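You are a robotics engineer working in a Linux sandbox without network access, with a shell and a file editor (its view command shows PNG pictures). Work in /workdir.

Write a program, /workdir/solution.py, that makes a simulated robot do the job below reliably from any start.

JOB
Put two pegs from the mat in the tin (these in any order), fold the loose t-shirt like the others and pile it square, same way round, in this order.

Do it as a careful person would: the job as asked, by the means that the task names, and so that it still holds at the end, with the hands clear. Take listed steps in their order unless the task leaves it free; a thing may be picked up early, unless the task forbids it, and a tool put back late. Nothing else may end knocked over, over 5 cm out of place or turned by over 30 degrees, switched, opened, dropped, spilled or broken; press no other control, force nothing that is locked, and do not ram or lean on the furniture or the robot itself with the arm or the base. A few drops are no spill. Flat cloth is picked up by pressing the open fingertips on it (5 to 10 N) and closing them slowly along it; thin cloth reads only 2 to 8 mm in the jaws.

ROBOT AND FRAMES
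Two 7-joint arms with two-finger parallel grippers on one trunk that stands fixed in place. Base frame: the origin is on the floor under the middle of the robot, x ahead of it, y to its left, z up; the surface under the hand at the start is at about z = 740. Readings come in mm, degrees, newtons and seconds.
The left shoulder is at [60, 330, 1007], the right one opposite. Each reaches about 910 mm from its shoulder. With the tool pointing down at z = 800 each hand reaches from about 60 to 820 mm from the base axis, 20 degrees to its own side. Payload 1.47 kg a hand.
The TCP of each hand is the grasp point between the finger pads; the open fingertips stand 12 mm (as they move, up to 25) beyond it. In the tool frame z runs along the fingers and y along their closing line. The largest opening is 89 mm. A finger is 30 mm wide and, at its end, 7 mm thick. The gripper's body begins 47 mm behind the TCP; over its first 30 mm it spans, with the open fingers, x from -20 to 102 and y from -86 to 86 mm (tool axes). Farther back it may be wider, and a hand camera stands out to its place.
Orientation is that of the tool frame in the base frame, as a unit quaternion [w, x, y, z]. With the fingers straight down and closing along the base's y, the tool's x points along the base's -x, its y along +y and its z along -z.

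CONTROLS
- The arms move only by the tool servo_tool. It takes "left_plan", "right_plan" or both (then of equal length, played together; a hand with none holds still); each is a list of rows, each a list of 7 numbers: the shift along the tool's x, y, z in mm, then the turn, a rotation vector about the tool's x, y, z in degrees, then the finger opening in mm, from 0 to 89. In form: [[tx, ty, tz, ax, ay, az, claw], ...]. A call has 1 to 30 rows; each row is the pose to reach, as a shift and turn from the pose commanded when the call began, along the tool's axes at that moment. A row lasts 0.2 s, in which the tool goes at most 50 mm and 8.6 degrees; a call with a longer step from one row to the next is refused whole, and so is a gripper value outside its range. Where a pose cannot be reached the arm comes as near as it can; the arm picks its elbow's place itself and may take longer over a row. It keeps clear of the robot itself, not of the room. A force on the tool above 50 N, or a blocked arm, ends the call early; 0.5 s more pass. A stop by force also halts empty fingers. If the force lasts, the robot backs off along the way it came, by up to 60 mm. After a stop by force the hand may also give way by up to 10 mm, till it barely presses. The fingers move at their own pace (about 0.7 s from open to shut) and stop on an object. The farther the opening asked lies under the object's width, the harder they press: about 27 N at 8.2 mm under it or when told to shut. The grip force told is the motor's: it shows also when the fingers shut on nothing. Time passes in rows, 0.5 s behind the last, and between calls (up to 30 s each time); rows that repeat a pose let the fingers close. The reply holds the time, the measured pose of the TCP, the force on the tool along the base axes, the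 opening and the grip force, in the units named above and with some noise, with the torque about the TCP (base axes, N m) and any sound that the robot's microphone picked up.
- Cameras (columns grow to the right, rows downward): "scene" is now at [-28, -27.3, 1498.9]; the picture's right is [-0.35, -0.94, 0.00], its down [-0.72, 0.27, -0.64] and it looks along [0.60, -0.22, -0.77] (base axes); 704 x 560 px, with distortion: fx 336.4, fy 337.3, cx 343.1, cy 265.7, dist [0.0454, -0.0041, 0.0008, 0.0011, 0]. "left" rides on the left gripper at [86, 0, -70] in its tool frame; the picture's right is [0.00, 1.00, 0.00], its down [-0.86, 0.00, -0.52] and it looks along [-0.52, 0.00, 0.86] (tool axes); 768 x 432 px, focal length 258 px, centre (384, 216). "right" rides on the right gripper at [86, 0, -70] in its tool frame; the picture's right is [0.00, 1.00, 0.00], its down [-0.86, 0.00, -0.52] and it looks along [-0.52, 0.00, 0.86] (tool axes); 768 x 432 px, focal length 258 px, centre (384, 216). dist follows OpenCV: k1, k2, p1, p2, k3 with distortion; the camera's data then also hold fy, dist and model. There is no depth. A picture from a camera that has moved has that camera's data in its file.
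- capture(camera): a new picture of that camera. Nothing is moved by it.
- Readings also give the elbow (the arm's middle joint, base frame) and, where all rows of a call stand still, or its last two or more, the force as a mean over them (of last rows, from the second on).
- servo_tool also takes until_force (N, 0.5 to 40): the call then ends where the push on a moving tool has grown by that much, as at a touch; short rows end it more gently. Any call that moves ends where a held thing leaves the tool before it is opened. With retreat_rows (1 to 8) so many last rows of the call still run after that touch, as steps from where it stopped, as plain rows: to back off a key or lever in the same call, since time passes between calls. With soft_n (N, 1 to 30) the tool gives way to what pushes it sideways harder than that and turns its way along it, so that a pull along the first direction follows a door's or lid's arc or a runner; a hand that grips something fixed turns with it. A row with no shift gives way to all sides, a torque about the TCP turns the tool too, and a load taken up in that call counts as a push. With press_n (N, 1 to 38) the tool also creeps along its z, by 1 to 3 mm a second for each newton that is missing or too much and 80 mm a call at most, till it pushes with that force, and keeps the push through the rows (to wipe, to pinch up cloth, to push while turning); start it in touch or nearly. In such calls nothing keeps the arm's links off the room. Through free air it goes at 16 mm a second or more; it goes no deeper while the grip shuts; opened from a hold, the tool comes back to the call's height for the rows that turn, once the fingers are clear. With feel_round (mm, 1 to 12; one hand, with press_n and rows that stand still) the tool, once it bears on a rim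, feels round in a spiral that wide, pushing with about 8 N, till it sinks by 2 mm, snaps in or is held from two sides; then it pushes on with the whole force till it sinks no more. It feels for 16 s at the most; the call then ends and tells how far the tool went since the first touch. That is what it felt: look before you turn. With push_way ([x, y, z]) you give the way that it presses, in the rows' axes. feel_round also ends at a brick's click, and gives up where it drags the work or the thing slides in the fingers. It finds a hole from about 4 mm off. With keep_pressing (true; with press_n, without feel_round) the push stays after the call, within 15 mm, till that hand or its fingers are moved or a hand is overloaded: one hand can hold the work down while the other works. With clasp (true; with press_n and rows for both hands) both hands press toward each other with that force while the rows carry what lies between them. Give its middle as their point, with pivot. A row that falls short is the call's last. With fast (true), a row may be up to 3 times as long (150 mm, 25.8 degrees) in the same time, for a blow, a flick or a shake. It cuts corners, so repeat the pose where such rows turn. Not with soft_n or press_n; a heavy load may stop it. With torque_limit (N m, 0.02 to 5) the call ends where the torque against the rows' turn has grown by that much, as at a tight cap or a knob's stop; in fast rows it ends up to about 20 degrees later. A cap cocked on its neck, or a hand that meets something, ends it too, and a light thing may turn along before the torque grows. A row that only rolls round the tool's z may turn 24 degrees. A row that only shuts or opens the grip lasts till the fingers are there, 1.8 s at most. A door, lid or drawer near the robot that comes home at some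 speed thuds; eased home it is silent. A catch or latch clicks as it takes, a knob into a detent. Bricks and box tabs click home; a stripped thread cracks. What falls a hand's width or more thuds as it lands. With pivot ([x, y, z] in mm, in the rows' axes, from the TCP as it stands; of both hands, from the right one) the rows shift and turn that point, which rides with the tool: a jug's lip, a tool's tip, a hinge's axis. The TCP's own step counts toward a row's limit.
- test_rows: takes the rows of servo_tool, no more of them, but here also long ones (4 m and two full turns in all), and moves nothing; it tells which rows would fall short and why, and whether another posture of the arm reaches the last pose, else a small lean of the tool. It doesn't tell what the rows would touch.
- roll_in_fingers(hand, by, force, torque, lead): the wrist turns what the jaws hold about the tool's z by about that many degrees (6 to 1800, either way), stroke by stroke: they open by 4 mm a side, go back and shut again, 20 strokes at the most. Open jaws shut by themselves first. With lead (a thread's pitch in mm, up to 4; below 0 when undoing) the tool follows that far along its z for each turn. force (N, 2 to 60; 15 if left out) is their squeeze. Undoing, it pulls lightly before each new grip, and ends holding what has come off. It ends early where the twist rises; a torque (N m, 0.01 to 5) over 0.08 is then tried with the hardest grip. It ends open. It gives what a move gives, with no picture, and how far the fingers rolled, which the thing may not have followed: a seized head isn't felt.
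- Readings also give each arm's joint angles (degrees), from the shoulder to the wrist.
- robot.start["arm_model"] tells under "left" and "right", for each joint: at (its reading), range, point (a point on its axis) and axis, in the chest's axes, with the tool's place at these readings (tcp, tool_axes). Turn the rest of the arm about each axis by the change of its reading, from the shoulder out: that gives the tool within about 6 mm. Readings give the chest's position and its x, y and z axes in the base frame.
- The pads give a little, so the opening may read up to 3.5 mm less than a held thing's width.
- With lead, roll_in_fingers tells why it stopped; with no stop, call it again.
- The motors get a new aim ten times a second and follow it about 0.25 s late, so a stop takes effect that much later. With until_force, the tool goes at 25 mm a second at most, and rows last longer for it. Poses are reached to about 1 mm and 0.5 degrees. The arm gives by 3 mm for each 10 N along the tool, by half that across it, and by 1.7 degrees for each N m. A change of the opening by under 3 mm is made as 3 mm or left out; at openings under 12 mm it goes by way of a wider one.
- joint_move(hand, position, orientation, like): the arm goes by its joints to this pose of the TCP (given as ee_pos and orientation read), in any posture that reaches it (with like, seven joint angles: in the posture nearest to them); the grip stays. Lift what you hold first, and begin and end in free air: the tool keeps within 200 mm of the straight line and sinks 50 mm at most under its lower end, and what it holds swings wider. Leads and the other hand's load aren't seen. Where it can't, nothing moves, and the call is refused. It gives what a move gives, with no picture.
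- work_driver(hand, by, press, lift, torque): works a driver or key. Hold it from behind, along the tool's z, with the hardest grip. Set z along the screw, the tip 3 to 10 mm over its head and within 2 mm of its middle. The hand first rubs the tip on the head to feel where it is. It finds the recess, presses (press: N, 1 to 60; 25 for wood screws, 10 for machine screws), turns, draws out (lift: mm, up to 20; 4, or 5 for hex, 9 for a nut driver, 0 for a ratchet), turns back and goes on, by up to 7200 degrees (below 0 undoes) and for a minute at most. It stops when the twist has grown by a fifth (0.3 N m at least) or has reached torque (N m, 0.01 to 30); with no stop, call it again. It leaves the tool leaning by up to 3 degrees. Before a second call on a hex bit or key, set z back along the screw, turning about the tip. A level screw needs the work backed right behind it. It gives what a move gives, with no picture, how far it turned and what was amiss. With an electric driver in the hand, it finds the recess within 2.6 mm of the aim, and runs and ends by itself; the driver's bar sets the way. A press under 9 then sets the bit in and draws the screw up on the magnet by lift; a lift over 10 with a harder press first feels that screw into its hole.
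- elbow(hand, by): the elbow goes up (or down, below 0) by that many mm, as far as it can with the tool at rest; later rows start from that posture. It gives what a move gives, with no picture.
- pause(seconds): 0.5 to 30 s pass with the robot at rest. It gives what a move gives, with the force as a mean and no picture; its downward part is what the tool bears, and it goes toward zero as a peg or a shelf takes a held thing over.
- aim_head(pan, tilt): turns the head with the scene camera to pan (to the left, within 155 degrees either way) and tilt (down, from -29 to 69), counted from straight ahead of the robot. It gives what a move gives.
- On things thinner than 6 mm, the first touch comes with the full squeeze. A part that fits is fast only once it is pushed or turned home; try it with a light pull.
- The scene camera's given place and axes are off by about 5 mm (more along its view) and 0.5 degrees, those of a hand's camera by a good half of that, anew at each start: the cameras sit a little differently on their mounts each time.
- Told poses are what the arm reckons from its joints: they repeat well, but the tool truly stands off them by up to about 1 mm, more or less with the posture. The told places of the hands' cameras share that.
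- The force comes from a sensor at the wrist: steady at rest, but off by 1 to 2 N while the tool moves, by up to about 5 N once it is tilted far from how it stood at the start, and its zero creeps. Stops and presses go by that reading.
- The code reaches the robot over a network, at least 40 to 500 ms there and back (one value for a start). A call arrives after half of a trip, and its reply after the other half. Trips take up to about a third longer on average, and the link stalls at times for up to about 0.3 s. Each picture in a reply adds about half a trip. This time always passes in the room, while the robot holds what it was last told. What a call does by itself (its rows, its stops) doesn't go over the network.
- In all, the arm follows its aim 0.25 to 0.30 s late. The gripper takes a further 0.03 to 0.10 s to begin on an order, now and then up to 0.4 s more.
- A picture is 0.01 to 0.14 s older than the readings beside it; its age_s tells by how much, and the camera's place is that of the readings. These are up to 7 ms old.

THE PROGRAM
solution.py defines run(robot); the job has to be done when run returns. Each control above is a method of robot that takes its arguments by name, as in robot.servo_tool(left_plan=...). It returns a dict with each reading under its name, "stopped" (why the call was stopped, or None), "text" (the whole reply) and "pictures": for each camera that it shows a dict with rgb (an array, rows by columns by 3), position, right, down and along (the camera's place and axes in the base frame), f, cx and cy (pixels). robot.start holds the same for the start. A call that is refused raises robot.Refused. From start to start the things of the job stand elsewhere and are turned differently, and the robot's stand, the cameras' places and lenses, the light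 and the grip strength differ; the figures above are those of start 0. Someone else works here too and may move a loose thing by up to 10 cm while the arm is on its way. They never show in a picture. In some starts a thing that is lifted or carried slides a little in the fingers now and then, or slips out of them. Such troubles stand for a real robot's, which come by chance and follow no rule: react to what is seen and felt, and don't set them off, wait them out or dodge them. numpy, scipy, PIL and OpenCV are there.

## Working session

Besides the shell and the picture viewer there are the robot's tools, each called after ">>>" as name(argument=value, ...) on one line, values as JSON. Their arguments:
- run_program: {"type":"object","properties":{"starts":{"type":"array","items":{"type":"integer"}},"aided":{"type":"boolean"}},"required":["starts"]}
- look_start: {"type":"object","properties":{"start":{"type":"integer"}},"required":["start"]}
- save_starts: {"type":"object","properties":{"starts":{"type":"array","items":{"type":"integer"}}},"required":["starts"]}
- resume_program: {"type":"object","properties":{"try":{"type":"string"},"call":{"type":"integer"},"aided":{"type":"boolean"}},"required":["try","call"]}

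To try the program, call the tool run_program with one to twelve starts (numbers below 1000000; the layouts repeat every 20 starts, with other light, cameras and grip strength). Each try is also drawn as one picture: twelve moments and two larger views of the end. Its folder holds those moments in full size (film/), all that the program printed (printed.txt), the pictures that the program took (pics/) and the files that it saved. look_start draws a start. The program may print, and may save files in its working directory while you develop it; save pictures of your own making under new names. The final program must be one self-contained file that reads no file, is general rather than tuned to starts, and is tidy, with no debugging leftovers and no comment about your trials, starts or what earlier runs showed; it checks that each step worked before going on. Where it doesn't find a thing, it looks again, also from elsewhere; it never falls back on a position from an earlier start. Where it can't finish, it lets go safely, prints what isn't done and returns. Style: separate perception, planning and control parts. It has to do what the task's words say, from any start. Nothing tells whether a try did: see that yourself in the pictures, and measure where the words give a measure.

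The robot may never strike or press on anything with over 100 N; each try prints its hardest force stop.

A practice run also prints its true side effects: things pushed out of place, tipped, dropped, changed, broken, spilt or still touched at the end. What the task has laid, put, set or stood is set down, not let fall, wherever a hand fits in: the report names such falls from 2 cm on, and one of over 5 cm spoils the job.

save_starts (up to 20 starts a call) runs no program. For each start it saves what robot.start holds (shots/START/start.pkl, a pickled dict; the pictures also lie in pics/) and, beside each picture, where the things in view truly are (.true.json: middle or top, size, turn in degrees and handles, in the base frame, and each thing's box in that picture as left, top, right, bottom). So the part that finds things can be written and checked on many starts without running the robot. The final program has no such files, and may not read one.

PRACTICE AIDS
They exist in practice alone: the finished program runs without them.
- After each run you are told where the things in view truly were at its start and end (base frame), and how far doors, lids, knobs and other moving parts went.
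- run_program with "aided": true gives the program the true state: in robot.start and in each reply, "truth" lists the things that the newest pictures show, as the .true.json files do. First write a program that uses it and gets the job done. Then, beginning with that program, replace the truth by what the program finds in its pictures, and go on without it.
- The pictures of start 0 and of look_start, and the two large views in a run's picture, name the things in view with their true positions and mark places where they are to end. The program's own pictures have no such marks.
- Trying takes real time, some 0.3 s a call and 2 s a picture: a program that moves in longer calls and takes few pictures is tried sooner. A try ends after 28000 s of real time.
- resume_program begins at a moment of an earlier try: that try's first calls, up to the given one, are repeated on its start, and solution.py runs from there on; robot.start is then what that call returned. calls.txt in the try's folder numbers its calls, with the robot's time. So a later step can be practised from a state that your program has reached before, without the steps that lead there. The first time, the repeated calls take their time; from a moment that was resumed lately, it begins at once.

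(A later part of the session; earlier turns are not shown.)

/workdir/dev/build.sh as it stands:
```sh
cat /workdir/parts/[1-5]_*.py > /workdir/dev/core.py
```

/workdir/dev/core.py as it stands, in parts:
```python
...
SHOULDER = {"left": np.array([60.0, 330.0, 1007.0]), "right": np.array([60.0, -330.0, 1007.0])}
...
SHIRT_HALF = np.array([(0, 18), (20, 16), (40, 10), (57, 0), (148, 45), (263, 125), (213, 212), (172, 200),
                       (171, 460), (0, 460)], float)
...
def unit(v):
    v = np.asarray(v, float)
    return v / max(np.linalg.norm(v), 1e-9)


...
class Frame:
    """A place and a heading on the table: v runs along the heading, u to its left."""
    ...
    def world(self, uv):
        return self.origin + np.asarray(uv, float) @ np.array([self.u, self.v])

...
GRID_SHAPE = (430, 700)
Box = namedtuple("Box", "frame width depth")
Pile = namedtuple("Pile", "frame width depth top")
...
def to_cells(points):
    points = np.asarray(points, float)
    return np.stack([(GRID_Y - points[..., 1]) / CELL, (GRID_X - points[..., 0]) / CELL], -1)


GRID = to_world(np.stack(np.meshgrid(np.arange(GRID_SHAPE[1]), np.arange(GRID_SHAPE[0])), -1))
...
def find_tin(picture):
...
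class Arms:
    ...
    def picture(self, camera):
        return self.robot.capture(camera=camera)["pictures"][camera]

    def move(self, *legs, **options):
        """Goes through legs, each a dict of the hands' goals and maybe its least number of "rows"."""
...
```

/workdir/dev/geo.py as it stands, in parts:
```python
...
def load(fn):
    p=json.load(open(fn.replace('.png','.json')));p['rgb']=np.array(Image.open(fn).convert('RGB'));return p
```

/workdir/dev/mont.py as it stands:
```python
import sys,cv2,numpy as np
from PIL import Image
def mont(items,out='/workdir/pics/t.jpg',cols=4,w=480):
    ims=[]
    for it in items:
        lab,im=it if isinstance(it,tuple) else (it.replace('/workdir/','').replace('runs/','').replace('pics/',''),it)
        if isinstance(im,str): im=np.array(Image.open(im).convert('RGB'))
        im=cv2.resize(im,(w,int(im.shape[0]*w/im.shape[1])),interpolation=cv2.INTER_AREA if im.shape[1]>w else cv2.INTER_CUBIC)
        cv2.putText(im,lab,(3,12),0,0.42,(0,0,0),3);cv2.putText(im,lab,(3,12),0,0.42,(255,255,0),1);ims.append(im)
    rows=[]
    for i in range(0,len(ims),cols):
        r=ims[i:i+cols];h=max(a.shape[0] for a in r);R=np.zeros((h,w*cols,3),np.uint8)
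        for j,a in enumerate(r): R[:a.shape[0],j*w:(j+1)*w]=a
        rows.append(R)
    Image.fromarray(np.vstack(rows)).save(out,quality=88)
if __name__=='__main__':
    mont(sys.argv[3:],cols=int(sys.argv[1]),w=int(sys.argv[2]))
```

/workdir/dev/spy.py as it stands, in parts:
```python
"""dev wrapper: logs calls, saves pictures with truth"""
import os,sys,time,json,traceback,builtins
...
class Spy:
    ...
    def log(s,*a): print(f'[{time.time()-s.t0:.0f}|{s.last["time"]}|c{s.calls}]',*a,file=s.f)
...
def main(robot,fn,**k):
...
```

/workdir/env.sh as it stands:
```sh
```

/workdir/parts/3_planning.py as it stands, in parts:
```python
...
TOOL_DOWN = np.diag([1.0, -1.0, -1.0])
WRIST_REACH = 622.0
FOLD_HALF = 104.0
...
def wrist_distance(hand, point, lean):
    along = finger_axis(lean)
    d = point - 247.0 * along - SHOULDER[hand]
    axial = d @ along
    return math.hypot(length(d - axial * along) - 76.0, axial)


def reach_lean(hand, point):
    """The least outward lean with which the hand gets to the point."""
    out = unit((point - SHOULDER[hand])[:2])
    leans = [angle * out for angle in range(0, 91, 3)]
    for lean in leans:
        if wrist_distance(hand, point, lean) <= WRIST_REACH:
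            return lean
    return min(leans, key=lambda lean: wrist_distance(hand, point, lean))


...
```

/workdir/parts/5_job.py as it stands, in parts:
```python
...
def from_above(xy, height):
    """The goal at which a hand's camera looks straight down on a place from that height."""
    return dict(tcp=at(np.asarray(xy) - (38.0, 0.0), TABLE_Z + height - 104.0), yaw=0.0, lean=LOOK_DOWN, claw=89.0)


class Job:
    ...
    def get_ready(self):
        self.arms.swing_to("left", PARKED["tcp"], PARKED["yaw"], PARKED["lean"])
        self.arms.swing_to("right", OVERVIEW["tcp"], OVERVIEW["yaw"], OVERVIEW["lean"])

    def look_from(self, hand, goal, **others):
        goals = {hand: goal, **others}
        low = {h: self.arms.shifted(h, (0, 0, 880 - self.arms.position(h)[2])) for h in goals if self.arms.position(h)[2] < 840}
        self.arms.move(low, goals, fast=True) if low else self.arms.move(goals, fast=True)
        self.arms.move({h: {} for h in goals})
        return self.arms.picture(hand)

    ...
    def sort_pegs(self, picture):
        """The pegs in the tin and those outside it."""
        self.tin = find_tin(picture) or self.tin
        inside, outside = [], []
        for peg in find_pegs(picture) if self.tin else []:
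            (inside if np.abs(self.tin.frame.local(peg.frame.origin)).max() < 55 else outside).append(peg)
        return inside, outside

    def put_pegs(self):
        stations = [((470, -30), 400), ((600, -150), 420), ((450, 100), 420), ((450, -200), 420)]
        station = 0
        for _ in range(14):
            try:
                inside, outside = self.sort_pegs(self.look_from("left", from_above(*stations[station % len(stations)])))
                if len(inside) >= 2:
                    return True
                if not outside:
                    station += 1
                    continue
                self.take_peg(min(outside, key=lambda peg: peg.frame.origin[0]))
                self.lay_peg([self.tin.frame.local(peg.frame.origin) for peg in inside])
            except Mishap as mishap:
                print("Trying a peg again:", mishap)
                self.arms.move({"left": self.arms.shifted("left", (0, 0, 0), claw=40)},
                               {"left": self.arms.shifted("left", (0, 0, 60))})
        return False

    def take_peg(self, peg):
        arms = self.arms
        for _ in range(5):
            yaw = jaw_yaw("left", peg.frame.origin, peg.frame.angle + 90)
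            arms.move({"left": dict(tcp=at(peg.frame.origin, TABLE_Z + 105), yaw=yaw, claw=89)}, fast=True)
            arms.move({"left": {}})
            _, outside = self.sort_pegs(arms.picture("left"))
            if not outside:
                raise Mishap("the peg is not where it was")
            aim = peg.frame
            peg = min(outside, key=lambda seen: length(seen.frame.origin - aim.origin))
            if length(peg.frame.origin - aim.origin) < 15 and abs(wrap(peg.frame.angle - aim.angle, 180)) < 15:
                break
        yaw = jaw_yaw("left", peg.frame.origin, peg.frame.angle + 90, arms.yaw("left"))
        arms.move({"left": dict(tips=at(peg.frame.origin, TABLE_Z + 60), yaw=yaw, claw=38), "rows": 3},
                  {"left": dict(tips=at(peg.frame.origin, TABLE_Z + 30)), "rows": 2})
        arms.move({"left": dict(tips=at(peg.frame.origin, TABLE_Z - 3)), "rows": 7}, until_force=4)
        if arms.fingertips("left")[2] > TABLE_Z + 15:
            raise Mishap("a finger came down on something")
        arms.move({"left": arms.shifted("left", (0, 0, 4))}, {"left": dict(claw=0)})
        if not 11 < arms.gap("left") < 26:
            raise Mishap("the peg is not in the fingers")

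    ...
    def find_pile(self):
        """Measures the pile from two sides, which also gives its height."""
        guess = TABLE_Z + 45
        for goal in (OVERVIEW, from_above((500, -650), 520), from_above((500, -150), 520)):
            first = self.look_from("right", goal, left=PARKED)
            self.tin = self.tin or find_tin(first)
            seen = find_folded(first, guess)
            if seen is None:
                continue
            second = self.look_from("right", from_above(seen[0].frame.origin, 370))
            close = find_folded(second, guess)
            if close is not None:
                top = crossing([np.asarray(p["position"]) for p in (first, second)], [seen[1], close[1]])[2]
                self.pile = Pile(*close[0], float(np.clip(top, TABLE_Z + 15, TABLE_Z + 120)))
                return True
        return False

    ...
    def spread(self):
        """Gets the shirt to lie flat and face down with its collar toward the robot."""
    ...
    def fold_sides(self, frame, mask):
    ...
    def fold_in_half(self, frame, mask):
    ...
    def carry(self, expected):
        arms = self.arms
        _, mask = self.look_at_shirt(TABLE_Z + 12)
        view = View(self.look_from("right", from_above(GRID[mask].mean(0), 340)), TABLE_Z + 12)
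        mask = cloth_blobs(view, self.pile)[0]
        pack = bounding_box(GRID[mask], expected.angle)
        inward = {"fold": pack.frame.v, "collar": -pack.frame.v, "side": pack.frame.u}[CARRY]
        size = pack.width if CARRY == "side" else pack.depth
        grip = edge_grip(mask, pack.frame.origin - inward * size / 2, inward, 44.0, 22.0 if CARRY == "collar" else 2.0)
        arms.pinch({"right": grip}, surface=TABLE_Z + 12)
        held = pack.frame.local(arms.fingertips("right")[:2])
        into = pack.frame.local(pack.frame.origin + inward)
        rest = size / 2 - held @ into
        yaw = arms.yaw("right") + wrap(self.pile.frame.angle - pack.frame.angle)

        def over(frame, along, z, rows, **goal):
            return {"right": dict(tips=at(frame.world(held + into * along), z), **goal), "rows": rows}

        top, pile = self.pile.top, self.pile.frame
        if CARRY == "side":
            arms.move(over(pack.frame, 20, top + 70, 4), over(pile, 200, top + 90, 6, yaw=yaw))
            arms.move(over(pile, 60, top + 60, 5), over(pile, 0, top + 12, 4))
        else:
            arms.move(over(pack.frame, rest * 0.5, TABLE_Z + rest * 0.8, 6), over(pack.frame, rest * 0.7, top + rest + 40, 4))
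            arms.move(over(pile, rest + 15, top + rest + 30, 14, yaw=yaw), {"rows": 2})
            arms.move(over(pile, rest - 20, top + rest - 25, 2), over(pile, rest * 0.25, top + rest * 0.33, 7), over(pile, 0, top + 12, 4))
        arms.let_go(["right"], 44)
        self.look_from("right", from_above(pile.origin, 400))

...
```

>>> run_program(starts=[1,2,4,9], aided=true)

```text
start 1: the program ran to its end; ended at 62 s after 46 calls; force stops 0; side effects: none; picture: runs/006_start1/film.png
truly, at the start (base frame, mm): peg middle [388.0, 16.0, 756.0], turned -123.0 degrees; tin top [546.0, -48.0, 752.0], turned -112.0 degrees; peg middle [444.0, -7.0, 756.0], turned -98.0 degrees; green t-shirt middle [524.0, -365.0, 775.0], its own corners (two of the hem, then the upper outer ends) [[444.0, -360.0, 742.0], [519.0, -342.0, 741.0], [541.0, -463.0, 741.0], [463.0, -292.0, 743.0]], the middle of its top edge [615.0, -418.0, 741.0], 17% lying open; mat middle [481.0, -22.0, 744.0], turned -112.0 degrees; tin middle [546.0, -48.0, 768.0], turned -112.0 degrees
truly, at the end (base frame, mm): peg middle [561.0, -59.0, 760.0], turned -111.0 degrees; tin top [546.0, -48.0, 752.0], turned -112.0 degrees; peg middle [524.0, -41.0, 760.0], turned -113.0 degrees; green t-shirt middle [524.0, -365.0, 775.0], its own corners (two of the hem, then the upper outer ends) [[444.0, -360.0, 742.0], [519.0, -342.0, 741.0], [541.0, -463.0, 741.0], [463.0, -292.0, 743.0]], the middle of its top edge [615.0, -418.0, 741.0], 17% lying open; mat middle [481.0, -22.0, 744.0], turned -112.0 degrees; tin middle [546.0, -48.0, 768.0], turned -112.0 degrees

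start 2: the program ran to its end; ended at 66 s after 46 calls; force stops 0; side effects: none; picture: runs/006_start2/film.png
truly, at the start (base frame, mm): peg middle [456.0, -111.0, 756.0], turned -98.0 degrees; tin top [626.0, -103.0, 752.0], turned -87.0 degrees; peg middle [516.0, -109.0, 756.0], turned -73.0 degrees; green t-shirt middle [524.0, -365.0, 775.0], its own corners (two of the hem, then the upper outer ends) [[444.0, -360.0, 742.0], [519.0, -342.0, 741.0], [541.0, -463.0, 741.0], [463.0, -292.0, 743.0]], the middle of its top edge [615.0, -418.0, 741.0], 17% lying open; mat middle [556.0, -107.0, 744.0], turned -87.0 degrees; tin middle [626.0, -103.0, 768.0], turned -87.0 degrees
truly, at the end (base frame, mm): peg middle [649.0, -102.0, 760.0], turned -85.0 degrees; tin top [626.0, -104.0, 752.0], turned -87.0 degrees; peg middle [612.0, -106.0, 760.0], turned -87.0 degrees; green t-shirt middle [524.0, -365.0, 775.0], its own corners (two of the hem, then the upper outer ends) [[444.0, -360.0, 742.0], [519.0, -342.0, 741.0], [541.0, -463.0, 741.0], [463.0, -292.0, 743.0]], the middle of its top edge [615.0, -418.0, 741.0], 17% lying open; mat middle [556.0, -107.0, 744.0], turned -87.0 degrees; tin middle [626.0, -104.0, 768.0], turned -87.0 degrees

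start 4: the program ran to its end; ended at 65 s after 46 calls; force stops 0; side effects: none; picture: runs/006_start4/film.png
truly, at the start (base frame, mm): peg middle [388.0, -92.0, 756.0], turned -72.0 degrees; tin top [537.0, -11.0, 752.0], turned -61.0 degrees; peg middle [441.0, -64.0, 756.0], turned -47.0 degrees; green t-shirt middle [506.0, -385.0, 775.0], its own corners (two of the hem, then the upper outer ends) [[587.0, -390.0, 742.0], [511.0, -408.0, 741.0], [489.0, -287.0, 741.0], [567.0, -458.0, 743.0]], the middle of its top edge [415.0, -332.0, 741.0], 17% lying open; tin middle [537.0, -11.0, 768.0], turned -61.0 degrees; mat middle [476.0, -45.0, 744.0], turned -61.0 degrees
truly, at the end (base frame, mm): peg middle [560.0, -8.0, 760.0], turned -64.0 degrees; tin top [538.0, -12.0, 752.0], turned -61.0 degrees; peg middle [520.0, -21.0, 760.0], turned -62.0 degrees; green t-shirt middle [506.0, -385.0, 775.0], its own corners (two of the hem, then the upper outer ends) [[587.0, -390.0, 742.0], [511.0, -408.0, 741.0], [489.0, -287.0, 741.0], [567.0, -458.0, 743.0]], the middle of its top edge [415.0, -332.0, 741.0], 17% lying open; tin middle [538.0, -12.0, 768.0], turned -61.0 degrees; mat middle [476.0, -45.0, 744.0], turned -61.0 degrees; folded green t-shirt middle [522.0, -723.0, 758.0], turned -85.0 degrees; folded green t-shirt middle [510.0, -734.0, 779.0], turned -82.0 degrees; cream linen board middle [515.0, -730.0, 744.0], turned -83.0 degrees

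start 9: the program ran to its end; ended at 66 s after 46 calls; force stops 0; side effects: none; picture: runs/006_start9/film.png
truly, at the start (base frame, mm): peg middle [482.0, -57.0, 756.0], turned -95.0 degrees; tin top [586.0, -92.0, 752.0], turned -109.0 degrees; peg middle [425.0, -37.0, 756.0], turned -120.0 degrees; green t-shirt middle [506.0, -385.0, 775.0], its own corners (two of the hem, then the upper outer ends) [[587.0, -389.0, 742.0], [511.0, -408.0, 741.0], [490.0, -287.0, 741.0], [567.0, -458.0, 743.0]], the middle of its top edge [415.0, -332.0, 741.0], 17% lying open; mat middle [520.0, -69.0, 744.0], turned -109.0 degrees; folded green t-shirt middle [488.0, -767.0, 779.0], turned -95.0 degrees; folded green t-shirt middle [497.0, -768.0, 758.0], turned -97.0 degrees; tin middle [586.0, -92.0, 768.0], turned -109.0 degrees; cream linen board middle [493.0, -765.0, 744.0], turned -96.0 degrees
truly, at the end (base frame, mm): peg middle [604.0, -99.0, 760.0], turned -108.0 degrees; tin top [586.0, -92.0, 752.0], turned -109.0 degrees; peg middle [566.0, -87.0, 760.0], turned -108.0 degrees; green t-shirt middle [506.0, -385.0, 775.0], its own corners (two of the hem, then the upper outer ends) [[587.0, -389.0, 742.0], [511.0, -408.0, 741.0], [490.0, -287.0, 741.0], [567.0, -458.0, 743.0]], the middle of its top edge [415.0, -332.0, 741.0], 17% lying open; mat middle [520.0, -69.0, 744.0], turned -109.0 degrees; tin middle [586.0, -92.0, 768.0], turned -109.0 degrees
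```

```bash
. /workdir/env.sh; cut -c1-200 runs/006_start2/log.txt; grep -h -E "crossing|find_folded|\(F" runs/006_start{1,4,9}/log.txt | grep -v -E "tin|pegs"; python3 dev/mont.py 3 560 runs/006_start2/[lr]0*.png
```

```text
[6|3.5|c1] joint l [400,90,1000] gap 88.8 F [0.3,0.0,-0.1] q [36,-12,0,124,0,68,-10]; 
[13|7.7|c2] joint r [380,-400,1200] gap 88.8 F [-1.0,0.2,0.7] q [-19,-49,0,129,10,70,-20]; 
[16|9.1|c3] put_pegs 4 fast l [432,-30,1035] gap 88.8 F [-0.5,0.2,-0.5] q [33,-7,18,121,-29,49,68]; 
[17|9.9|c4] put_pegs 1 l [432,-30,1035] gap 88.8 F [-0.4,0.3,-0.3] q [33,-7,18,121,-29,49,68]; 
[19|9.9|c5]   pic l001_put_pegs [[444, -360, 742], [519, -342, 741], [541, -463, 741], [463, -292, 743], [615, -418, 741]] 0.17 867.0
[19|9.9|c5]   = find_tin (F(627,-101,3.0),122.8,131.8)
[19|9.9|c5]   = find_pegs ((F(520,-107,108.4),19.7,76.0),(F(458,-110,80.5),19.8,74.3))
[22|12.1|c6] put_pegs.take_peg 6 fast l [459,-110,845] gap 88.8 F [0.2,0.1,-0.1] q [27,34,26,94,-17,56,-40]; 
[23|13.0|c7] put_pegs.take_peg 1 l [459,-109,845] gap 88.8 F [0.2,0.2,0.1] q [27,34,26,95,-17,56,-40]; 
[25|13.0|c8]   pic l002_take_peg [[444, -360, 742], [519, -342, 741], [541, -463, 741], [463, -292, 743], [615, -418, 741]] 0.17 867.0
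[25|13.0|c8]   = find_tin (F(643,-107,10.8),123.4,114.2)
[25|13.0|c8]   = find_pegs ((F(516,-115,105.9),25.9,77.3),(F(457,-116,80.5),19.4,78.3))
[27|14.8|c9] put_pegs.take_peg 5 l [458,-116,792] gap 38.4 F [0.0,0.0,0.1] q [28,39,24,96,-20,49,-39]; 
[31|16.6|c10] put_pegs.take_peg 7 until_force l [457,-117,772] gap 38.4 F [0.5,0.0,0.5] q [29,41,24,96,-21,48,-38]; stopped in row 6 (left hand): the force on the tool changed by as much as was asked;
[34|18.0|c11] put_pegs.take_peg 2 l [457,-117,777] gap 16.4 F [0.1,0.3,0.2] q [28,41,24,96,-21,48,-38]; 
[37|19.1|c12] put_pegs.lay_peg 2 l [456,-117,824] gap 16.4 F [0.1,0.3,-0.4] q [28,36,25,94,-19,54,-40]; 
[42|20.9|c13] put_pegs.lay_peg 6 l [658,-101,826] gap 16.4 F [0.1,0.0,-0.3] q [26,56,18,62,-18,52,-36]; 
[44|20.9|c14]   pic l003_lay_peg [[444, -360, 742], [519, -342, 741], [541, -463, 741], [463, -292, 743], [615, -418, 741]] 0.17 867.0
[44|20.9|c14]   = find_tin (F(626,-108,2.3),128.9,126.1)
[47|22.7|c15] put_pegs.lay_peg 5 l [642,-104,824] gap 16.4 F [0.3,0.0,-0.2] q [26,56,19,60,-18,57,-42]; 
[49|22.7|c16]   pic l004_lay_peg [[444, -360, 742], [519, -342, 741], [541, -463, 741], [463, -292, 743], [615, -418, 741]] 0.17 867.0
[49|22.7|c16]   = find_tin (F(627,-110,2.3),129.5,126.0)
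[56|25.5|c17] put_pegs.lay_peg 11 until_force l [642,-105,785] gap 16.4 F [-0.2,-0.1,0.8] q [26,60,18,61,-19,53,-42]; stopped in row 10 (left hand): the force on the tool changed by as much as was ask
[60|27.1|c18] put_pegs.lay_peg 5 l [641,-106,860] gap 32.0 F [-0.3,-0.3,-0.8] q [26,54,19,58,-18,62,-44]; 
[65|29.5|c19] put_pegs 5 fast l [432,-32,1036] gap 88.8 F [-0.4,0.2,-0.2] q [42,-6,10,120,-31,50,70]; 
[67|31.1|c20] put_pegs 1 l [432,-32,1036] gap 88.8 F [-0.5,0.2,-0.2] q [42,-6,10,120,-31,50,70]; 
[69|31.1|c21]   pic l005_put_pegs [[444, -360, 742], [519, -342, 741], [541, -463, 741], [463, -292, 743], [615, -418, 741]] 0.17 867.0
[69|31.1|c21]   = find_tin (F(628,-102,2.5),122.1,129.4)
[69|31.1|c21]   = find_pegs ((F(655,-101,96.3),20.8,75.8),(F(520,-107,108.4),19.7,76.0))
[74|33.7|c22] put_pegs.take_peg 5 fast l [520,-106,846] gap 88.8 F [0.1,0.0,0.0] q [32,40,16,82,-12,60,-21]; 
[77|35.3|c23] put_pegs.take_peg 1 l [520,-106,846] gap 88.8 F [0.1,0.1,0.1] q [32,40,16,82,-12,60,-21]; 
[79|35.3|c24]   pic l006_take_peg [[444, -360, 742], [519, -342, 741], [541, -463, 741], [463, -292, 743], [615, -418, 741]] 0.17 867.0
[79|35.3|c24]   = find_tin (F(630,-110,2.3),127.1,130.3)
[79|35.3|c24]   = find_pegs ((F(656,-102,93.2),21.0,78.0),(F(520,-113,108.4),19.7,79.8))
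[82|37.2|c25] put_pegs.take_peg 5 l [520,-114,792] gap 38.4 F [-0.1,-0.1,0.5] q [33,45,15,82,-13,54,-20]; 
[86|39.0|c26] put_pegs.take_peg 7 until_force l [520,-113,773] gap 38.4 F [0.0,0.3,0.9] q [33,47,15,82,-14,52,-20]; stopped in row 6 (left hand): the force on the tool changed by as much as was asked;
[89|40.5|c27] put_pegs.take_peg 2 l [520,-113,777] gap 16.0 F [-0.2,0.1,1.1] q [33,47,15,82,-14,53,-20]; 
[91|41.5|c28] put_pegs.lay_peg 2 l [520,-113,825] gap 16.0 F [0.3,0.5,-0.3] q [32,42,16,81,-13,58,-20]; 
[95|43.1|c29] put_pegs.lay_peg 5 l [610,-111,825] gap 16.0 F [-0.1,0.1,-0.6] q [30,56,17,58,-16,65,-42]; 
[97|43.1|c30]   pic l007_lay_peg [[444, -360, 742], [519, -342, 741], [541, -463, 741], [463, -292, 743], [615, -418, 741]] 0.17 867.0
[97|43.1|c30]   = find_tin (F(629,-112,3.0),129.1,126.7)
[104|45.9|c31] put_pegs.lay_peg 11 until_force l [611,-111,782] gap 16.0 F [0.1,-0.1,0.5] q [30,60,16,59,-16,60,-42]; stopped in row 10 (left hand): the force on the tool changed by as much as was ask
[107|47.9|c32] put_pegs.lay_peg 5 l [610,-110,857] gap 32.4 F [0.3,0.1,0.0] q [30,55,17,55,-15,69,-43]; 
[112|50.3|c33] put_pegs 5 fast l [432,-29,1034] gap 88.4 F [-0.4,0.1,-0.1] q [43,-6,8,121,-31,49,69]; 
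[115|51.9|c34] put_pegs 1 l [432,-29,1036] gap 88.4 F [-0.6,0.2,0.0] q [43,-7,8,121,-30,49,69]; 
[117|51.9|c35]   pic l008_put_pegs [[444, -360, 742], [519, -342, 741], [541, -463, 741], [463, -292, 743], [615, -418, 741]] 0.17 867.0
[117|51.9|c35]   = find_tin (F(628,-101,2.0),123.5,131.2)
[117|51.9|c35]   = find_pegs ((F(657,-102,95.2),21.6,75.2),(F(617,-106,90.0),20.0,74.0))
[117|51.9|c35] pegs True
[120|53.6|c36] find_pile 4 fast l [400,91,1000] gap 88.4 F [0.1,0.1,-0.2] q [43,-12,-8,124,-2,68,-8]; r [380,-400,1200] gap 88.8 F [-0.7,0.5,0.8] q [-19,-49,0,129,10,70,-20]; 
[122|54.4|c37] find_pile 1 l [400,91,1000] gap 88.4 F [0.1,0.1,0.1] q [43,-12,-8,124,-2,68,-8]; r [380,-400,1200] gap 88.8 F [-0.4,0.2,0.6] q [-19,-49,0,129,10,70,-20]; 
[123|54.4|c38]   pic r009_find_pile [[444, -360, 742], [519, -342, 741], [541, -463, 741], [463, -292, 743], [615, -418, 741]] 0.17 867.0
[123|54.4|c38]   = find_motif [506.2, -799.4]
[123|54.4|c38]   = find_folded ((F(524,-791,13.4),228.6,236.9),[506.2, -799.4, 785.0])
[126|56.1|c39] find_pile 4 fast r [485,-791,1008] gap 88.8 F [-0.2,0.5,2.4] q [-24,20,-37,96,45,58,-78]; 
[128|56.9|c40] find_pile 1 r [484,-791,1004] gap 88.8 F [-0.2,0.4,0.4] q [-24,20,-36,96,46,58,-79]; 
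[129|56.9|c41]   pic r010_find_pile [[444, -360, 742], [519, -342, 741], [541, -463, 741], [463, -292, 743], [615, -418, 741]] 0.17 867.0
[129|56.9|c41]   = find_motif [507.7, -805.1]
[129|56.9|c41]   = find_folded ((F(529,-806,14.0),210.1,234.3),[507.7, -805.1, 785.0])
[129|56.9|c41]   = crossing [507.4, -805.4, 777.2]
[129|56.9|c41] (F(529,-806,14.0),210.1,234.3,777.2)
[135|60.8|c42]  15 r [329,-420,900] gap 88.8 F [0.3,-0.4,-0.6] q [-18,-33,0,158,-1,55,72]; 
[136|62.0|c43]  3 r [281,-420,801] gap 88.8 F [0.1,0.0,-0.3] q [-20,-28,-3,175,-2,34,69]; 
[139|63.0|c44]  1 r [239,-419,799] gap 88.8 F [-0.1,0.0,-0.3] q [-16,-41,-18,181,-18,40,75]; 
[141|64.7|c45]  1 r [202,-420,800] gap 88.8 F [0.3,0.0,-0.1] q [13,-110,-79,181,-79,110,104]; 
[143|65.6|c46]  1 r [199,-420,801] gap 88.8 F [0.1,-0.1,-0.2] q [14,-116,-80,181,-80,115,105];  right hand out of reach, approached as far as the arm can: row 1 (row 1: joint 2, 4 at its end (1 is at 
[143|65.6|c46] mishap a pose was out of reach
[143|65.6|c46] END
[115|51.0|c38]   = find_folded ((F(478,-767,-4.5),225.5,235.9),[458.3, -767.0, 785.0])
[120|53.4|c41]   = find_folded ((F(477,-779,-3.5),209.7,234.3),[455.9, -771.1, 785.0])
[120|53.4|c41]   = crossing [457.1, -770.8, 780.2]
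[120|53.4|c41] (F(477,-779,-3.5),209.7,234.3,780.2)
[118|54.1|c38]   = find_folded ((F(508,-729,8.4),226.3,238.4),[488.4, -732.0, 785.0])
[125|56.9|c41]   = find_folded ((F(509,-738,8.5),210.2,234.4),[486.0, -734.2, 785.0])
[125|56.9|c41]   = crossing [487.3, -733.8, 783.0]
[125|56.9|c41] (F(509,-738,8.5),210.2,234.4,783.0)
[118|54.9|c38]   = find_folded ((F(496,-759,-4.3),229.8,242.0),[477.1, -758.7, 785.0])
[125|57.3|c41]   = find_folded ((F(493,-766,-4.8),215.8,240.0),[472.5, -758.0, 785.0])
[125|57.3|c41]   = crossing [474.8, -757.4, 787.7]
[125|57.3|c41] (F(493,-766,-4.8),215.8,240.0,787.7)
```

View /workdir/pics/t.jpg

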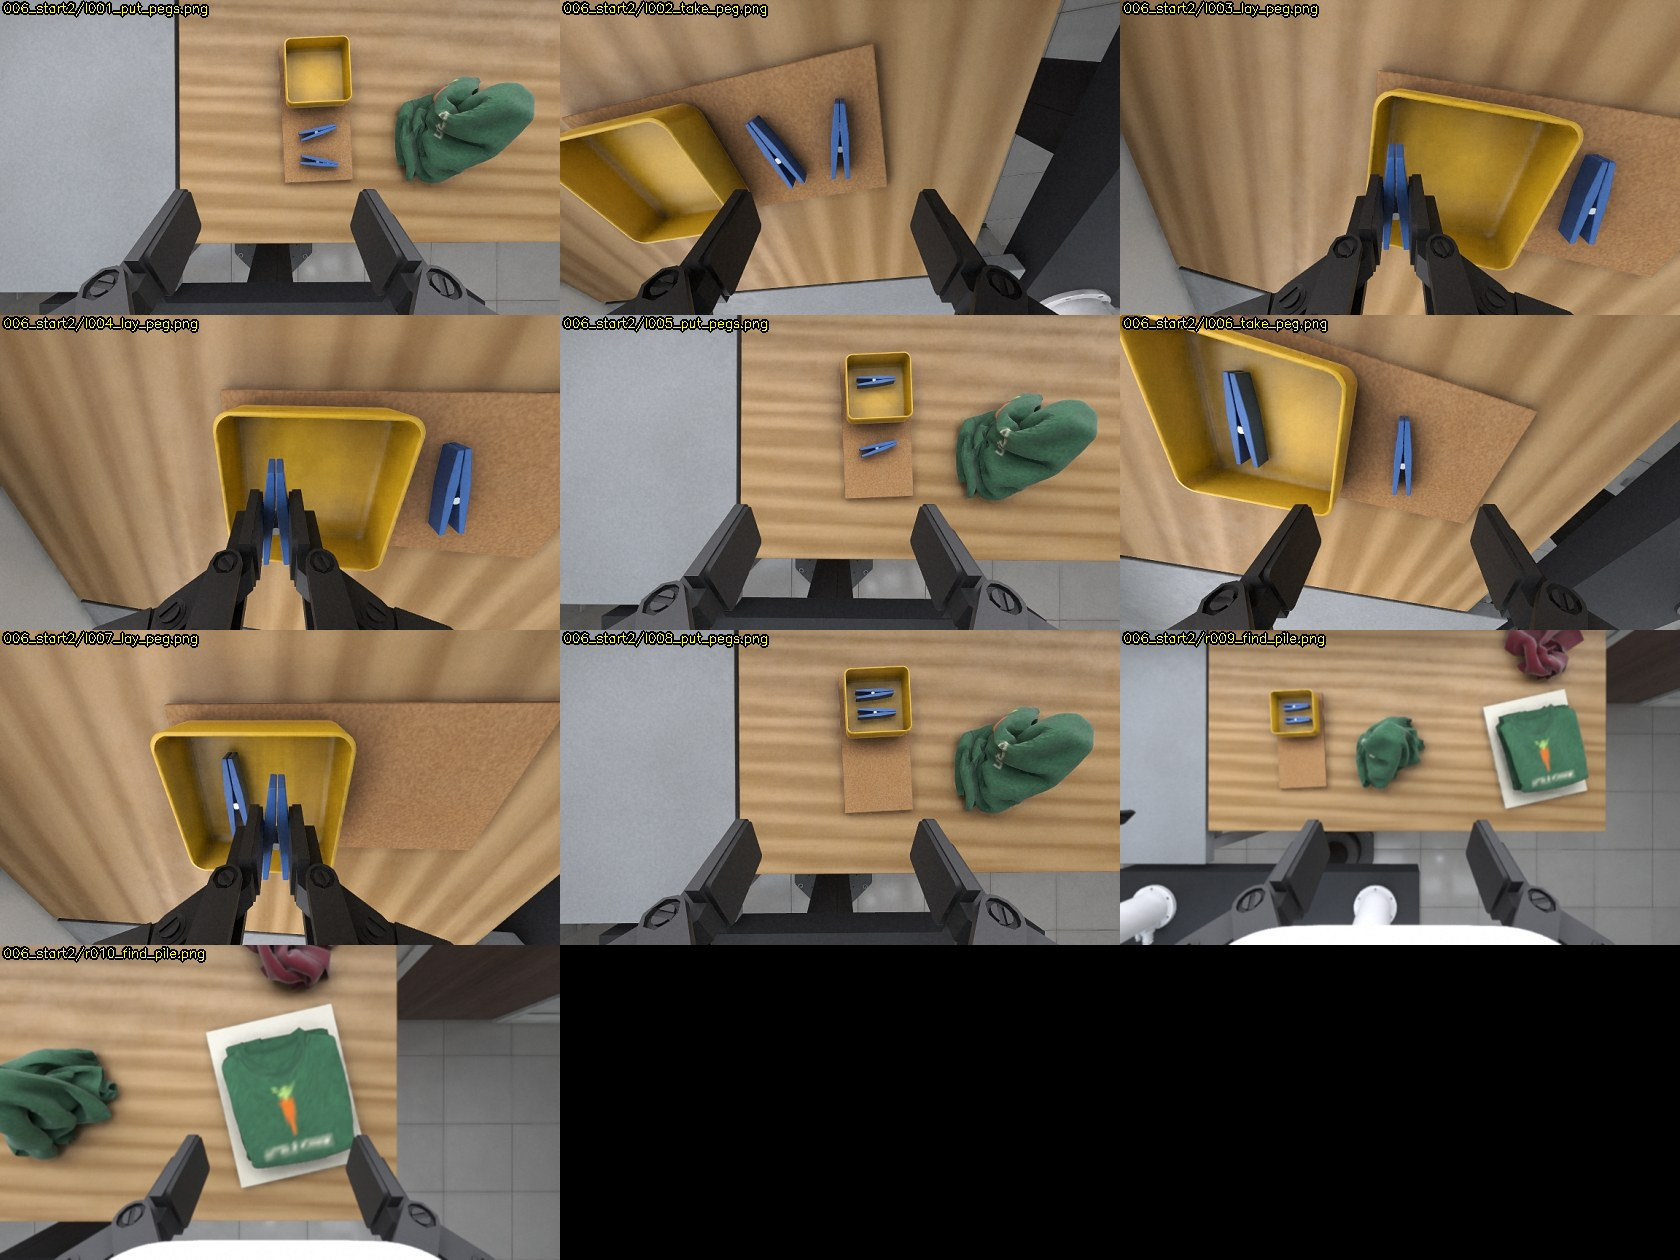

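```bash
. /workdir/env.sh
python3 - <<'E'
import re
def sub(f,a,b):
    s=open(f).read();assert a in s,(f,a);open(f,'w').write(s.replace(a,b))
P='/workdir/parts/3_planning.py';J='/workdir/parts/5_job.py'
sub(P,'WRIST_REACH = 622.0','WRIST_NEAREST, WRIST_REACH = 180.0, 622.0')
sub(P,'''    """The least outward lean with which the hand gets to the point."""
    out = unit((point - SHOULDER[hand])[:2])
    leans = [angle * out for angle in range(0, 91, 3)]
    for lean in leans:
        if wrist_distance(hand, point, lean) <= WRIST_REACH:
            return lean
    return min(leans, key=lambda lean: wrist_distance(hand, point, lean))''','''    """The least lean, outward or inward, with which the hand gets to the point."""
    out = unit((point - SHOULDER[hand])[:2])
    if wrist_distance(hand, point, (0, 0)) < WRIST_NEAREST:
        out = -out
    leans = [angle * out for angle in range(0, 91, 3)]
    for lean in leans:
        if WRIST_NEAREST <= wrist_distance(hand, point, lean) <= WRIST_REACH:
            return lean
    return min(leans, key=lambda lean: wrist_distance(hand, point, lean))''')
sub(J,'''        self.arms.move(low, goals, fast=True) if low else self.arms.move(goals, fast=True)
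        self.arms.move({h: {} for h in goals})
''','''        self.arms.move(*([low] if low else []), goals, {"rows": 2}, fast=True)
''')
sub(J,'''yaw=yaw, claw=89)}, fast=True)
            arms.move({"left": {}})
            _, outside = self.sort_pegs(arms.picture("left"))''','''yaw=yaw, claw=89)}, {"rows": 2}, fast=True)
            _, outside = self.sort_pegs(arms.picture("left"))''')
sub(J,'''        self.tin = find_tin(picture) or self.tin
        inside''','''        inside''')
sub(J,'''                inside, outside = self.sort_pegs(self.look_from("left", from_above(*stations[station % len(stations)])))
''','''                picture = self.look_from("left", from_above(*stations[station % len(stations)]))
                self.tin = find_tin(picture) or self.tin
                inside, outside = self.sort_pegs(picture)
''')
sub(J,'from_above(seen[0].frame.origin, 370)','from_above(seen[0].frame.origin - (40, 0), 420)')
sub(J,'from_above(GRID[mask].mean(0), 340)','from_above(GRID[mask].mean(0) - (40, 0), 400)')
sub(J,'from_above(pile.origin, 400)','from_above(pile.origin - (40, 0), 420)')
E
sh dev/build.sh; cat > dev/dry.py <<'E'
"""kinematic dry run with drawn shirts"""
import os,sys,numpy as np,cv2
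os.makedirs('/workdir/tmp/start1',exist_ok=True);os.chdir('/workdir/tmp/start1');open('log.txt','w')
import fake,spy,core
from core import *
from geo import load
def poly(fr,pts):
    m=np.zeros(GRID_SHAPE,np.uint8);cv2.fillPoly(m,[np.round(to_cells(fr.world(pts))).astype(np.int32)],1);return m>0
FULL=np.vstack([SHIRT_HALF,SHIRT_HALF[::-1]*[-1,1]])
def pic(mask,motif=None,eye=(420,-400,1300)):
    im=np.zeros(GRID_SHAPE+(3,),np.uint8);im[:]=(200,160,110);im[mask]=(70,110,80)
    if motif is not None: cv2.circle(im,tuple(to_cells(motif).astype(int).tolist()),8,(230,110,40),-1)
    c=to_cells(eye[:2]);return dict(rgb=im,position=np.array(eye,float),right=np.array([0,-1.,0]),down=np.array([-1.,0,0]),along=np.array([0,0,-1.]),f=(eye[2]-744)/2,cx=c[0],cy=c[1])
class F(fake.Fake):
    q=[]
    def capture(s,camera): return {'pictures':{camera:s.q.pop(0) if len(s.q)>1 else s.q[0]}}
def show():
    for l in open('log.txt'):
        if 'pic ' not in l: print(l[:230].rstrip().replace('F [0.0,0.0,0.0] ','').replace('F [0.0,0.0,0.1] ',''))
E
cat > tmp/d1.py <<'E'
from dry import *
def exp(sp,core):
    r=sp.r;job=core.Job(sp);job.get_ready();job.pile=Pile(Frame((500,-780),10),210,234,785);job.tin=Box(Frame((570,-30),0),122,122)
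    core.TWIST=90;core.SWEEP=40
    D=Frame((560,-570),145);D2=Frame((500,-420),145);fl=Frame((285,-335),1)
    a=FULL.copy();a[:,0]=np.minimum(a[:,0],104);b=a.copy();b[:,0]=np.maximum(b[:,0],-104);c=b.copy();c[:,1]=np.minimum(c[:,1],232)
    s1=FULL.copy();s1[(s1[:,1]<250)&(s1[:,0]>104),0]=104;s3=a.copy();s3[(s3[:,1]<250)&(s3[:,0]<-104),0]=-104
    Dp=np.array([*SHIRT_HALF[:8],(171,460),(-172,200),*(SHIRT_HALF[:7][::-1]*[-1,1])])
    pk=pic(poly(Frame((620,-335),181),c),(490,-335))
    r.q=[load('/workdir/runs/005_start1/v01_heap.png'),load('/workdir/runs/005_start1/v05_tip.png'),pic(poly(D,Dp),D.world((0,135))),pic(poly(D2,Dp),D2.world((0,135))),pic(poly(fl,FULL)),pic(poly(fl,s1)),pic(poly(fl,a)),pic(poly(fl,s3)),pic(poly(fl,b)),pk]
    flat=job.spread();job.carry(job.fold_in_half(*job.fold_sides(*flat)))
spy.main(F(1),exp,scene=False);show()
E
python3 tmp/d1.py
```

```text
^^^^^^^^^^^^^^^^^^^^^^^^^^^^^^^^^^^^^^^^^^^^^^^^^^^^^^^^^^
  File "/workdir/dev/core.py", line 530, in move
    raise Mishap(stopped or "a pose was out of reach")
core.Mishap: a pose was out of reach

[0|0.0|c1] joint l [400,90,1000] gap 88.8 q [35,-11,0,124,0,68,-10];
[0|0.0|c2] joint r [380,-400,1200] gap 88.8 q [-13,-49,-3,129,6,70,-16];
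[0|1.3|c3] spread.look_at_shirt 3 fast l [400,90,1000] gap 89.0 q [35,-11,0,124,0,68,-10]; r [380,-400,1200] gap 89.0 q [-13,-49,-3,129,6,70,-16];
[0|1.3|c4]   = find_yoke (F(452,-407,38.3),7.4)
[0|2.8|c5] spread_by_corners.pinch 4 fast r [427,-299,841] gap 26.0 q [-22,-8,27,148,6,39,29];
[0|4.1|c6] spread_by_corners.pinch 3 r [427,-299,771] gap 26.0 q [-23,5,27,150,-5,25,37];
[0|6.2|c7] spread_by_corners.pinch 7 press_n r [428,-297,771] gap 3 q [-23,5,27,150,-6,25,37];
[0|9.3|c8] spread.spread_by_corners 12 r [420,-260,1312] gap 3 q [-36,-5,42,61,5,120,97];
[0|12.0|c9] spread.spread_by_corners 10 l [430,-170,960] gap 89.0 q [45,14,8,110,2,31,-9]; r [470,-560,1020] gap 3 q [-50,-2,21,110,1,72,60];
[0|13.5|c11] spread_by_corners.pinch 4 fast l [420,-287,842] gap 34.0 q [52,55,12,57,-8,64,-29];
[0|14.8|c12] spread_by_corners.pinch 3 l [420,-287,772] gap 34.0 q [52,60,12,59,-8,56,-29];
[0|16.9|c13] spread_by_corners.pinch 7 press_n l [421,-287,772] gap 3 q [52,60,12,59,-8,56,-29];
[0|19.6|c14] spread.spread_by_corners 10 l [474,-198,1153] gap 3 q [45,27,12,58,-6,75,-36]; r [480,-575,1155] gap 3 q [-50,5,21,80,-2,95,61];
[0|23.5|c15] spread.spread_by_corners 16 until_force l [477,-97,1155] gap 3 q [39,22,11,60,-4,89,-43]; r [480,-680,1155] gap 3 q [-52,20,18,61,-6,100,54];
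[0|28.0|c16] spread.spread_by_corners 19 l [325,-107,780] gap 3 q [47,25,12,119,-8,37,-27]; r [325,-673,780] gap 3 q [-67,13,14,137,-6,31,42];
[0|29.3|c17] spread_by_corners.let_go 3 r [325,-673,855] gap 28.0 q [-68,3,16,134,-1,43,38];
[0|31.4|c18] spread_by_corners.look_at_shirt 7 fast r [380,-400,1200] gap 89.0 q [-39,-50,10,128,24,75,-32];
[1|31.4|c19]   = find_yoke (F(561,-570,-215.0),0.4)
[1|31.4|c19]   = find_motif [450.0, -492.0]
[1|31.4|c19]   = shoulder_grips {left:([583.4, -465.9],[-1.0, 0.3],30.0),right:([471.0, -628.2],[-0.6, 0.8],30.0)}
[1|31.4|c19]   = tow_for_reach [-37.5, 176.1]
[1|33.5|c20] spread.spread_by_corners 7 l [288,69,780] gap 3 q [38,0,11,154,0,26,-42];
[1|34.8|c21] spread_by_corners.let_go 3 l [288,69,855] gap 28.0 q [38,-14,11,151,4,42,-45];
[1|36.3|c22] spread.look_at_shirt 4 fast l [400,90,1000] gap 89.0 q [26,-11,8,124,2,68,-11]; r [380,-400,1200] gap 89.0 q [-39,-50,10,128,24,75,-32];
[1|36.3|c23]   = find_yoke (F(501,-420,-215.0),0.4)
[1|36.3|c23]   = find_motif [390.0, -342.0]
[1|36.3|c23]   = shoulder_grips {left:([523.4, -315.9],[-1.0, 0.3],30.0),right:([411.0, -478.2],[-0.6, 0.8],30.0)}
[1|36.3|c23]   = lay_line -356.1
[1|38.6|c24] lay_by_shoulders.pinch 8 fast l [523,-311,845] gap 30.0 q [39,59,20,62,6,34,-43]; r [411,-478,841] gap 30.0 q [-101,-22,79,144,31,45,99];
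[1|39.9|c25] lay_by_shoulders.pinch 3 l [523,-311,775] gap 30.0 q [40,66,20,61,6,29,-45]; r [411,-478,771] gap 30.0 q [-132,-19,114,146,35,31,97];
[1|42.0|c26] lay_by_shoulders.pinch 7 press_n l [508,-313,775] gap 3 q [40,64,20,65,6,26,-44];
[1|44.1|c27] lay_by_shoulders.pinch 7 press_n r [402,-466,771] gap 3 q [-127,-17,110,148,33,30,99];
[1|48.6|c28] spread.lay_by_shoulders 19 l [423,-257,1221] gap 3 q [46,25,19,57,-10,67,-97]; r [430,-444,1225] gap 3 q [-56,-12,32,84,6,106,-3];
[1|50.1|c29] spread.lay_by_shoulders 4 l [423,-257,1221] gap 3 q [46,25,19,57,-10,67,-97]; r [430,-444,1225] gap 3 q [-56,-12,32,84,6,106,-3];
[1|52.8|c30] spread.lay_by_shoulders 10 fast l [335,-268,783] gap 3 q [55,50,15,75,-14,57,-88]; r [335,-444,783] gap 3 q [-60,-12,41,163,18,27,-15];
[1|54.1|c31] lay_by_shoulders.let_go 3 l [335,-268,858] gap 28.0 q [55,45,16,72,-12,65,-88]; r [335,-444,858] gap 28.0 q [-56,-29,35,159,22,47,-20];
[1|56.2|c32] spread.look_at_shirt 7 fast l [400,90,1000] gap 89.0 q [38,-11,-3,124,-1,68,-9]; r [380,-400,1200] gap 89.0 q [-45,-51,12,128,27,77,-35];
[1|56.2|c33]   = find_body (F(285,-336,1.1),1.0)
[1|56.2|c33]   = find_motif None
[1|56.2|c33]   = next_flap (([416.2, -86.8],[0.0, -1.0],26.0),129.0)
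[1|57.9|c34] fold_in.pinch 5 fast r [416,-87,841] gap 26.0 q [-64,-37,94,132,47,55,-1];
[1|59.2|c35] fold_in.pinch 3 r [416,-87,771] gap 26.0 q [-75,-40,110,133,56,47,-6];
[1|61.3|c36] fold_in.pinch 7 press_n r [416,-100,771] gap 3 q [-75,-39,109,134,56,46,-7];
[1|64.0|c37] fold_sides.fold_in 10 r [422,-372,780] gap 3 q [-77,21,54,141,22,44,-42];
[1|65.3|c38] fold_in.let_go 3 r [422,-401,846] gap 22.0 q [-85,9,59,136,27,60,-45];
[1|67.0|c39] fold_sides.look_at_shirt 5 fast l [400,90,1000] gap 89.0 q [38,-11,-3,124,-1,68,-9]; r [380,-400,1200] gap 89.0 q [-79,-59,23,125,47,93,-53];
[1|67.0|c40]   = find_body (F(285,-338,1.1),2.6)
[1|67.0|c40]   = next_flap (([717.9, -177.0],[0.0, -1.0],26.0),35.4)
[1|68.7|c41] fold_in.pinch 5 fast r [718,-177,841] gap 26.0 q [-134,-71,107,62,65,85,-13];
[1|70.0|c42] fold_in.pinch 3 r [718,-177,771] gap 26.0 q [-134,-76,111,64,68,78,-14];
[1|72.1|c43] fold_in.pinch 7 press_n r [718,-190,771] gap 3 q [-134,-76,110,65,68,78,-15];
[1|74.4|c44] fold_sides.fold_in 8 r [720,-275,780] gap 3 q [-158,-69,125,66,84,90,-37];
[1|75.7|c45] fold_in.let_go 3 r [720,-304,846] gap 22.0 q [-161,-65,122,63,81,96,-35];
[1|77.6|c46] fold_sides.look_at_shirt 6 fast l [400,90,1000] gap 89.0 q [38,-11,-3,124,-1,68,-9]; r [380,-400,1200] gap 89.0 q [-79,-59,23,125,47,93,-53];
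[1|77.6|c47]   = find_body (F(285,-337,1.1),3.4)
[1|77.6|c47]   = next_flap (([423.8, -578.9],[-0.0, 1.0],26.0),127.1)
[1|79.1|c48] fold_in.pinch 4 fast r [424,-579,841] gap 26.0 q [-140,-22,104,132,30,47,-58];
[1|80.4|c49] fold_in.pinch 3 r [424,-579,771] gap 26.0 q [-155,-30,121,132,42,39,-66];
[1|82.5|c50] fold_in.pinch 7 press_n r [424,-566,771] gap 3 q [-152,-29,121,134,42,38,-64];
[1|85.2|c51] fold_sides.fold_in 10 r [419,-297,780] gap 3 q [-76,-57,104,142,34,45,-2];
[1|86.5|c52] fold_in.let_go 3 r [418,-269,846] gap 22.0 q [-67,-56,92,139,27,57,-1];
[1|88.2|c53] fold_sides.look_at_shirt 5 fast l [400,90,1000] gap 89.0 q [38,-11,-3,124,-1,68,-9]; r [380,-400,1200] gap 89.0 q [-43,-50,12,128,26,76,-34];
[1|88.2|c54]   = find_body (F(285,-333,1.6),5.4)
[1|88.2|c54]   = next_flap (([723.8, -479.2],[-0.0, 1.0],26.0),41.1)
[1|89.9|c55] fold_in.pinch 5 fast r [724,-479,841] gap 26.0 q [-30,55,32,62,-27,70,-2];
[1|91.2|c56] fold_in.pinch 3 r [724,-479,771] gap 26.0 q [-30,60,30,65,-29,63,-1];
[1|93.3|c57] fold_in.pinch 7 press_n r [723,-466,771] gap 3 q [-30,59,30,66,-29,62,0];
[1|95.6|c58] fold_sides.fold_in 8 r [721,-370,780] gap 3 q [-2,56,15,70,-52,70,30];
[1|96.9|c59] fold_in.let_go 3 r [720,-341,846] gap 22.0 q [0,51,17,67,-49,77,28];
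[1|98.8|c60] fold_sides.look_at_shirt 6 fast l [400,90,1000] gap 89.0 q [38,-11,-3,124,-1,68,-9]; r [380,-400,1200] gap 89.0 q [-19,-49,0,129,10,70,-19];
[1|98.8|c61]   = find_body (F(285,-336,0.2),6.2)
[1|98.8|c61]   = next_flap None
[1|98.8|c61]   = shoulder_grips {left:([335.1, -241.7],[1.0, 0.0],30.0),right:([329.6, -417.7],[1.0, 0.0],30.0)}
[1|100.7|c62] fold_in_half.pinch 6 fast l [335,-242,841] gap 30.0 q [56,40,11,82,-8,59,-21]; r [330,-418,841] gap 30.0 q [-46,-28,31,163,21,44,56];
[1|102.0|c63] fold_in_half.pinch 3 l [335,-242,771] gap 30.0 q [57,46,10,84,-9,51,-20]; r [330,-418,771] gap 30.0 q [-51,-11,38,166,17,23,60];
[1|104.1|c64] fold_in_half.pinch 7 press_n l [350,-242,771] gap 3 q [56,47,10,82,-9,52,-21];
[1|106.2|c65] fold_in_half.pinch 7 press_n r [345,-418,771] gap 3 q [-53,-8,40,164,13,23,63];
[1|108.1|c66] fold_in_half 6 l [247,-242,790] gap 3 q [62,38,12,95,-10,49,-12]; r [251,-420,790] gap 3 q [-50,-27,30,172,20,43,51];
[1|111.2|c67] fold_in_half 12 l [575,-235,790] gap 3 q [43,61,8,60,-9,42,-38]; r [580,-417,791] gap 3 q [-45,31,38,114,-27,44,99];
[1|112.7|c68] fold_in_half 4 l [613,-234,788] gap 24.0 q [41,64,7,57,-10,36,-40]; r [620,-417,790] gap 24.0 q [-40,38,36,103,-29,48,100];
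[1|114.0|c69] fold_in_half.let_go 3 l [599,-219,858] gap 28.0 q [40,52,8,67,-9,38,-39]; r [620,-417,865] gap 28.0 q [-43,31,41,101,-23,57,96];
[1|116.1|c70] carry.look_at_shirt 7 fast l [400,90,1000] gap 89.0 q [32,-11,3,124,1,68,-10]; r [380,-400,1200] gap 89.0 q [-43,-50,12,128,26,76,-34];
[2|117.6|c72] carry 4 fast r [417,-338,1036] gap 89.0 q [-37,-56,29,154,40,51,-32];
[2|119.5|c74] carry.pinch 6 fast r [412,-340,851] gap 44.0 q [-75,-38,73,147,45,55,53];
[2|120.8|c75] carry.pinch 3 r [412,-340,781] gap 44.0 q [-90,-30,94,150,51,40,51];
[2|122.9|c76] carry.pinch 7 press_n r [434,-340,781] gap 3 q [-97,-31,100,145,51,41,51];
[2|125.6|c77] carry 10 r [563,-338,1034] gap 3 q [-109,-30,90,99,30,82,66];
[2|129.5|c78] carry 16 r [624,-753,1023] gap 3 q [-173,-63,91,60,72,89,18];  right out of reach 41 at [ 620. -724. 1024.] right out of reach 104 at [ 624. -753. 1023.] right out of reach 104 at [ 624. -753. 1023.]
[2|129.5|c78] Traceback (most recent call last):
  File "/workdir/dev/spy.py", line 62, in main
    try: fn(spy,core)
         ~~^^^^^^^^^^
  File "/workdir/tmp/d1.py", line 11, in exp
    flat=job.spread();job.carry(job.fold_in_half(*job.fold_sides(*flat)))
                      ~~~~~~~~~^^^^^^^^^^^^^^^^^^^^^^^^^^^^^^^^^^^^^^^^^^
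  File "/workdir/dev/core.py", line 914, in carry
    arms.move(over(pile, rest + 15, top + rest + 30, 14, yaw=yaw), {"rows": 2})
    ~~~~~~~~~^^^^^^^^^^^^^^^^^^^^^^^^^^^^^^^^^^^^^^^^^^^^^^^^^^^^^^^^^^^^^^^^^^
  File "/workdir/dev/core.py", line 530, in move
    raise Mishap(stopped or "a pose was out of reach")
core.Mishap: a pose was out of reach

[2|129.5|c78] END
```

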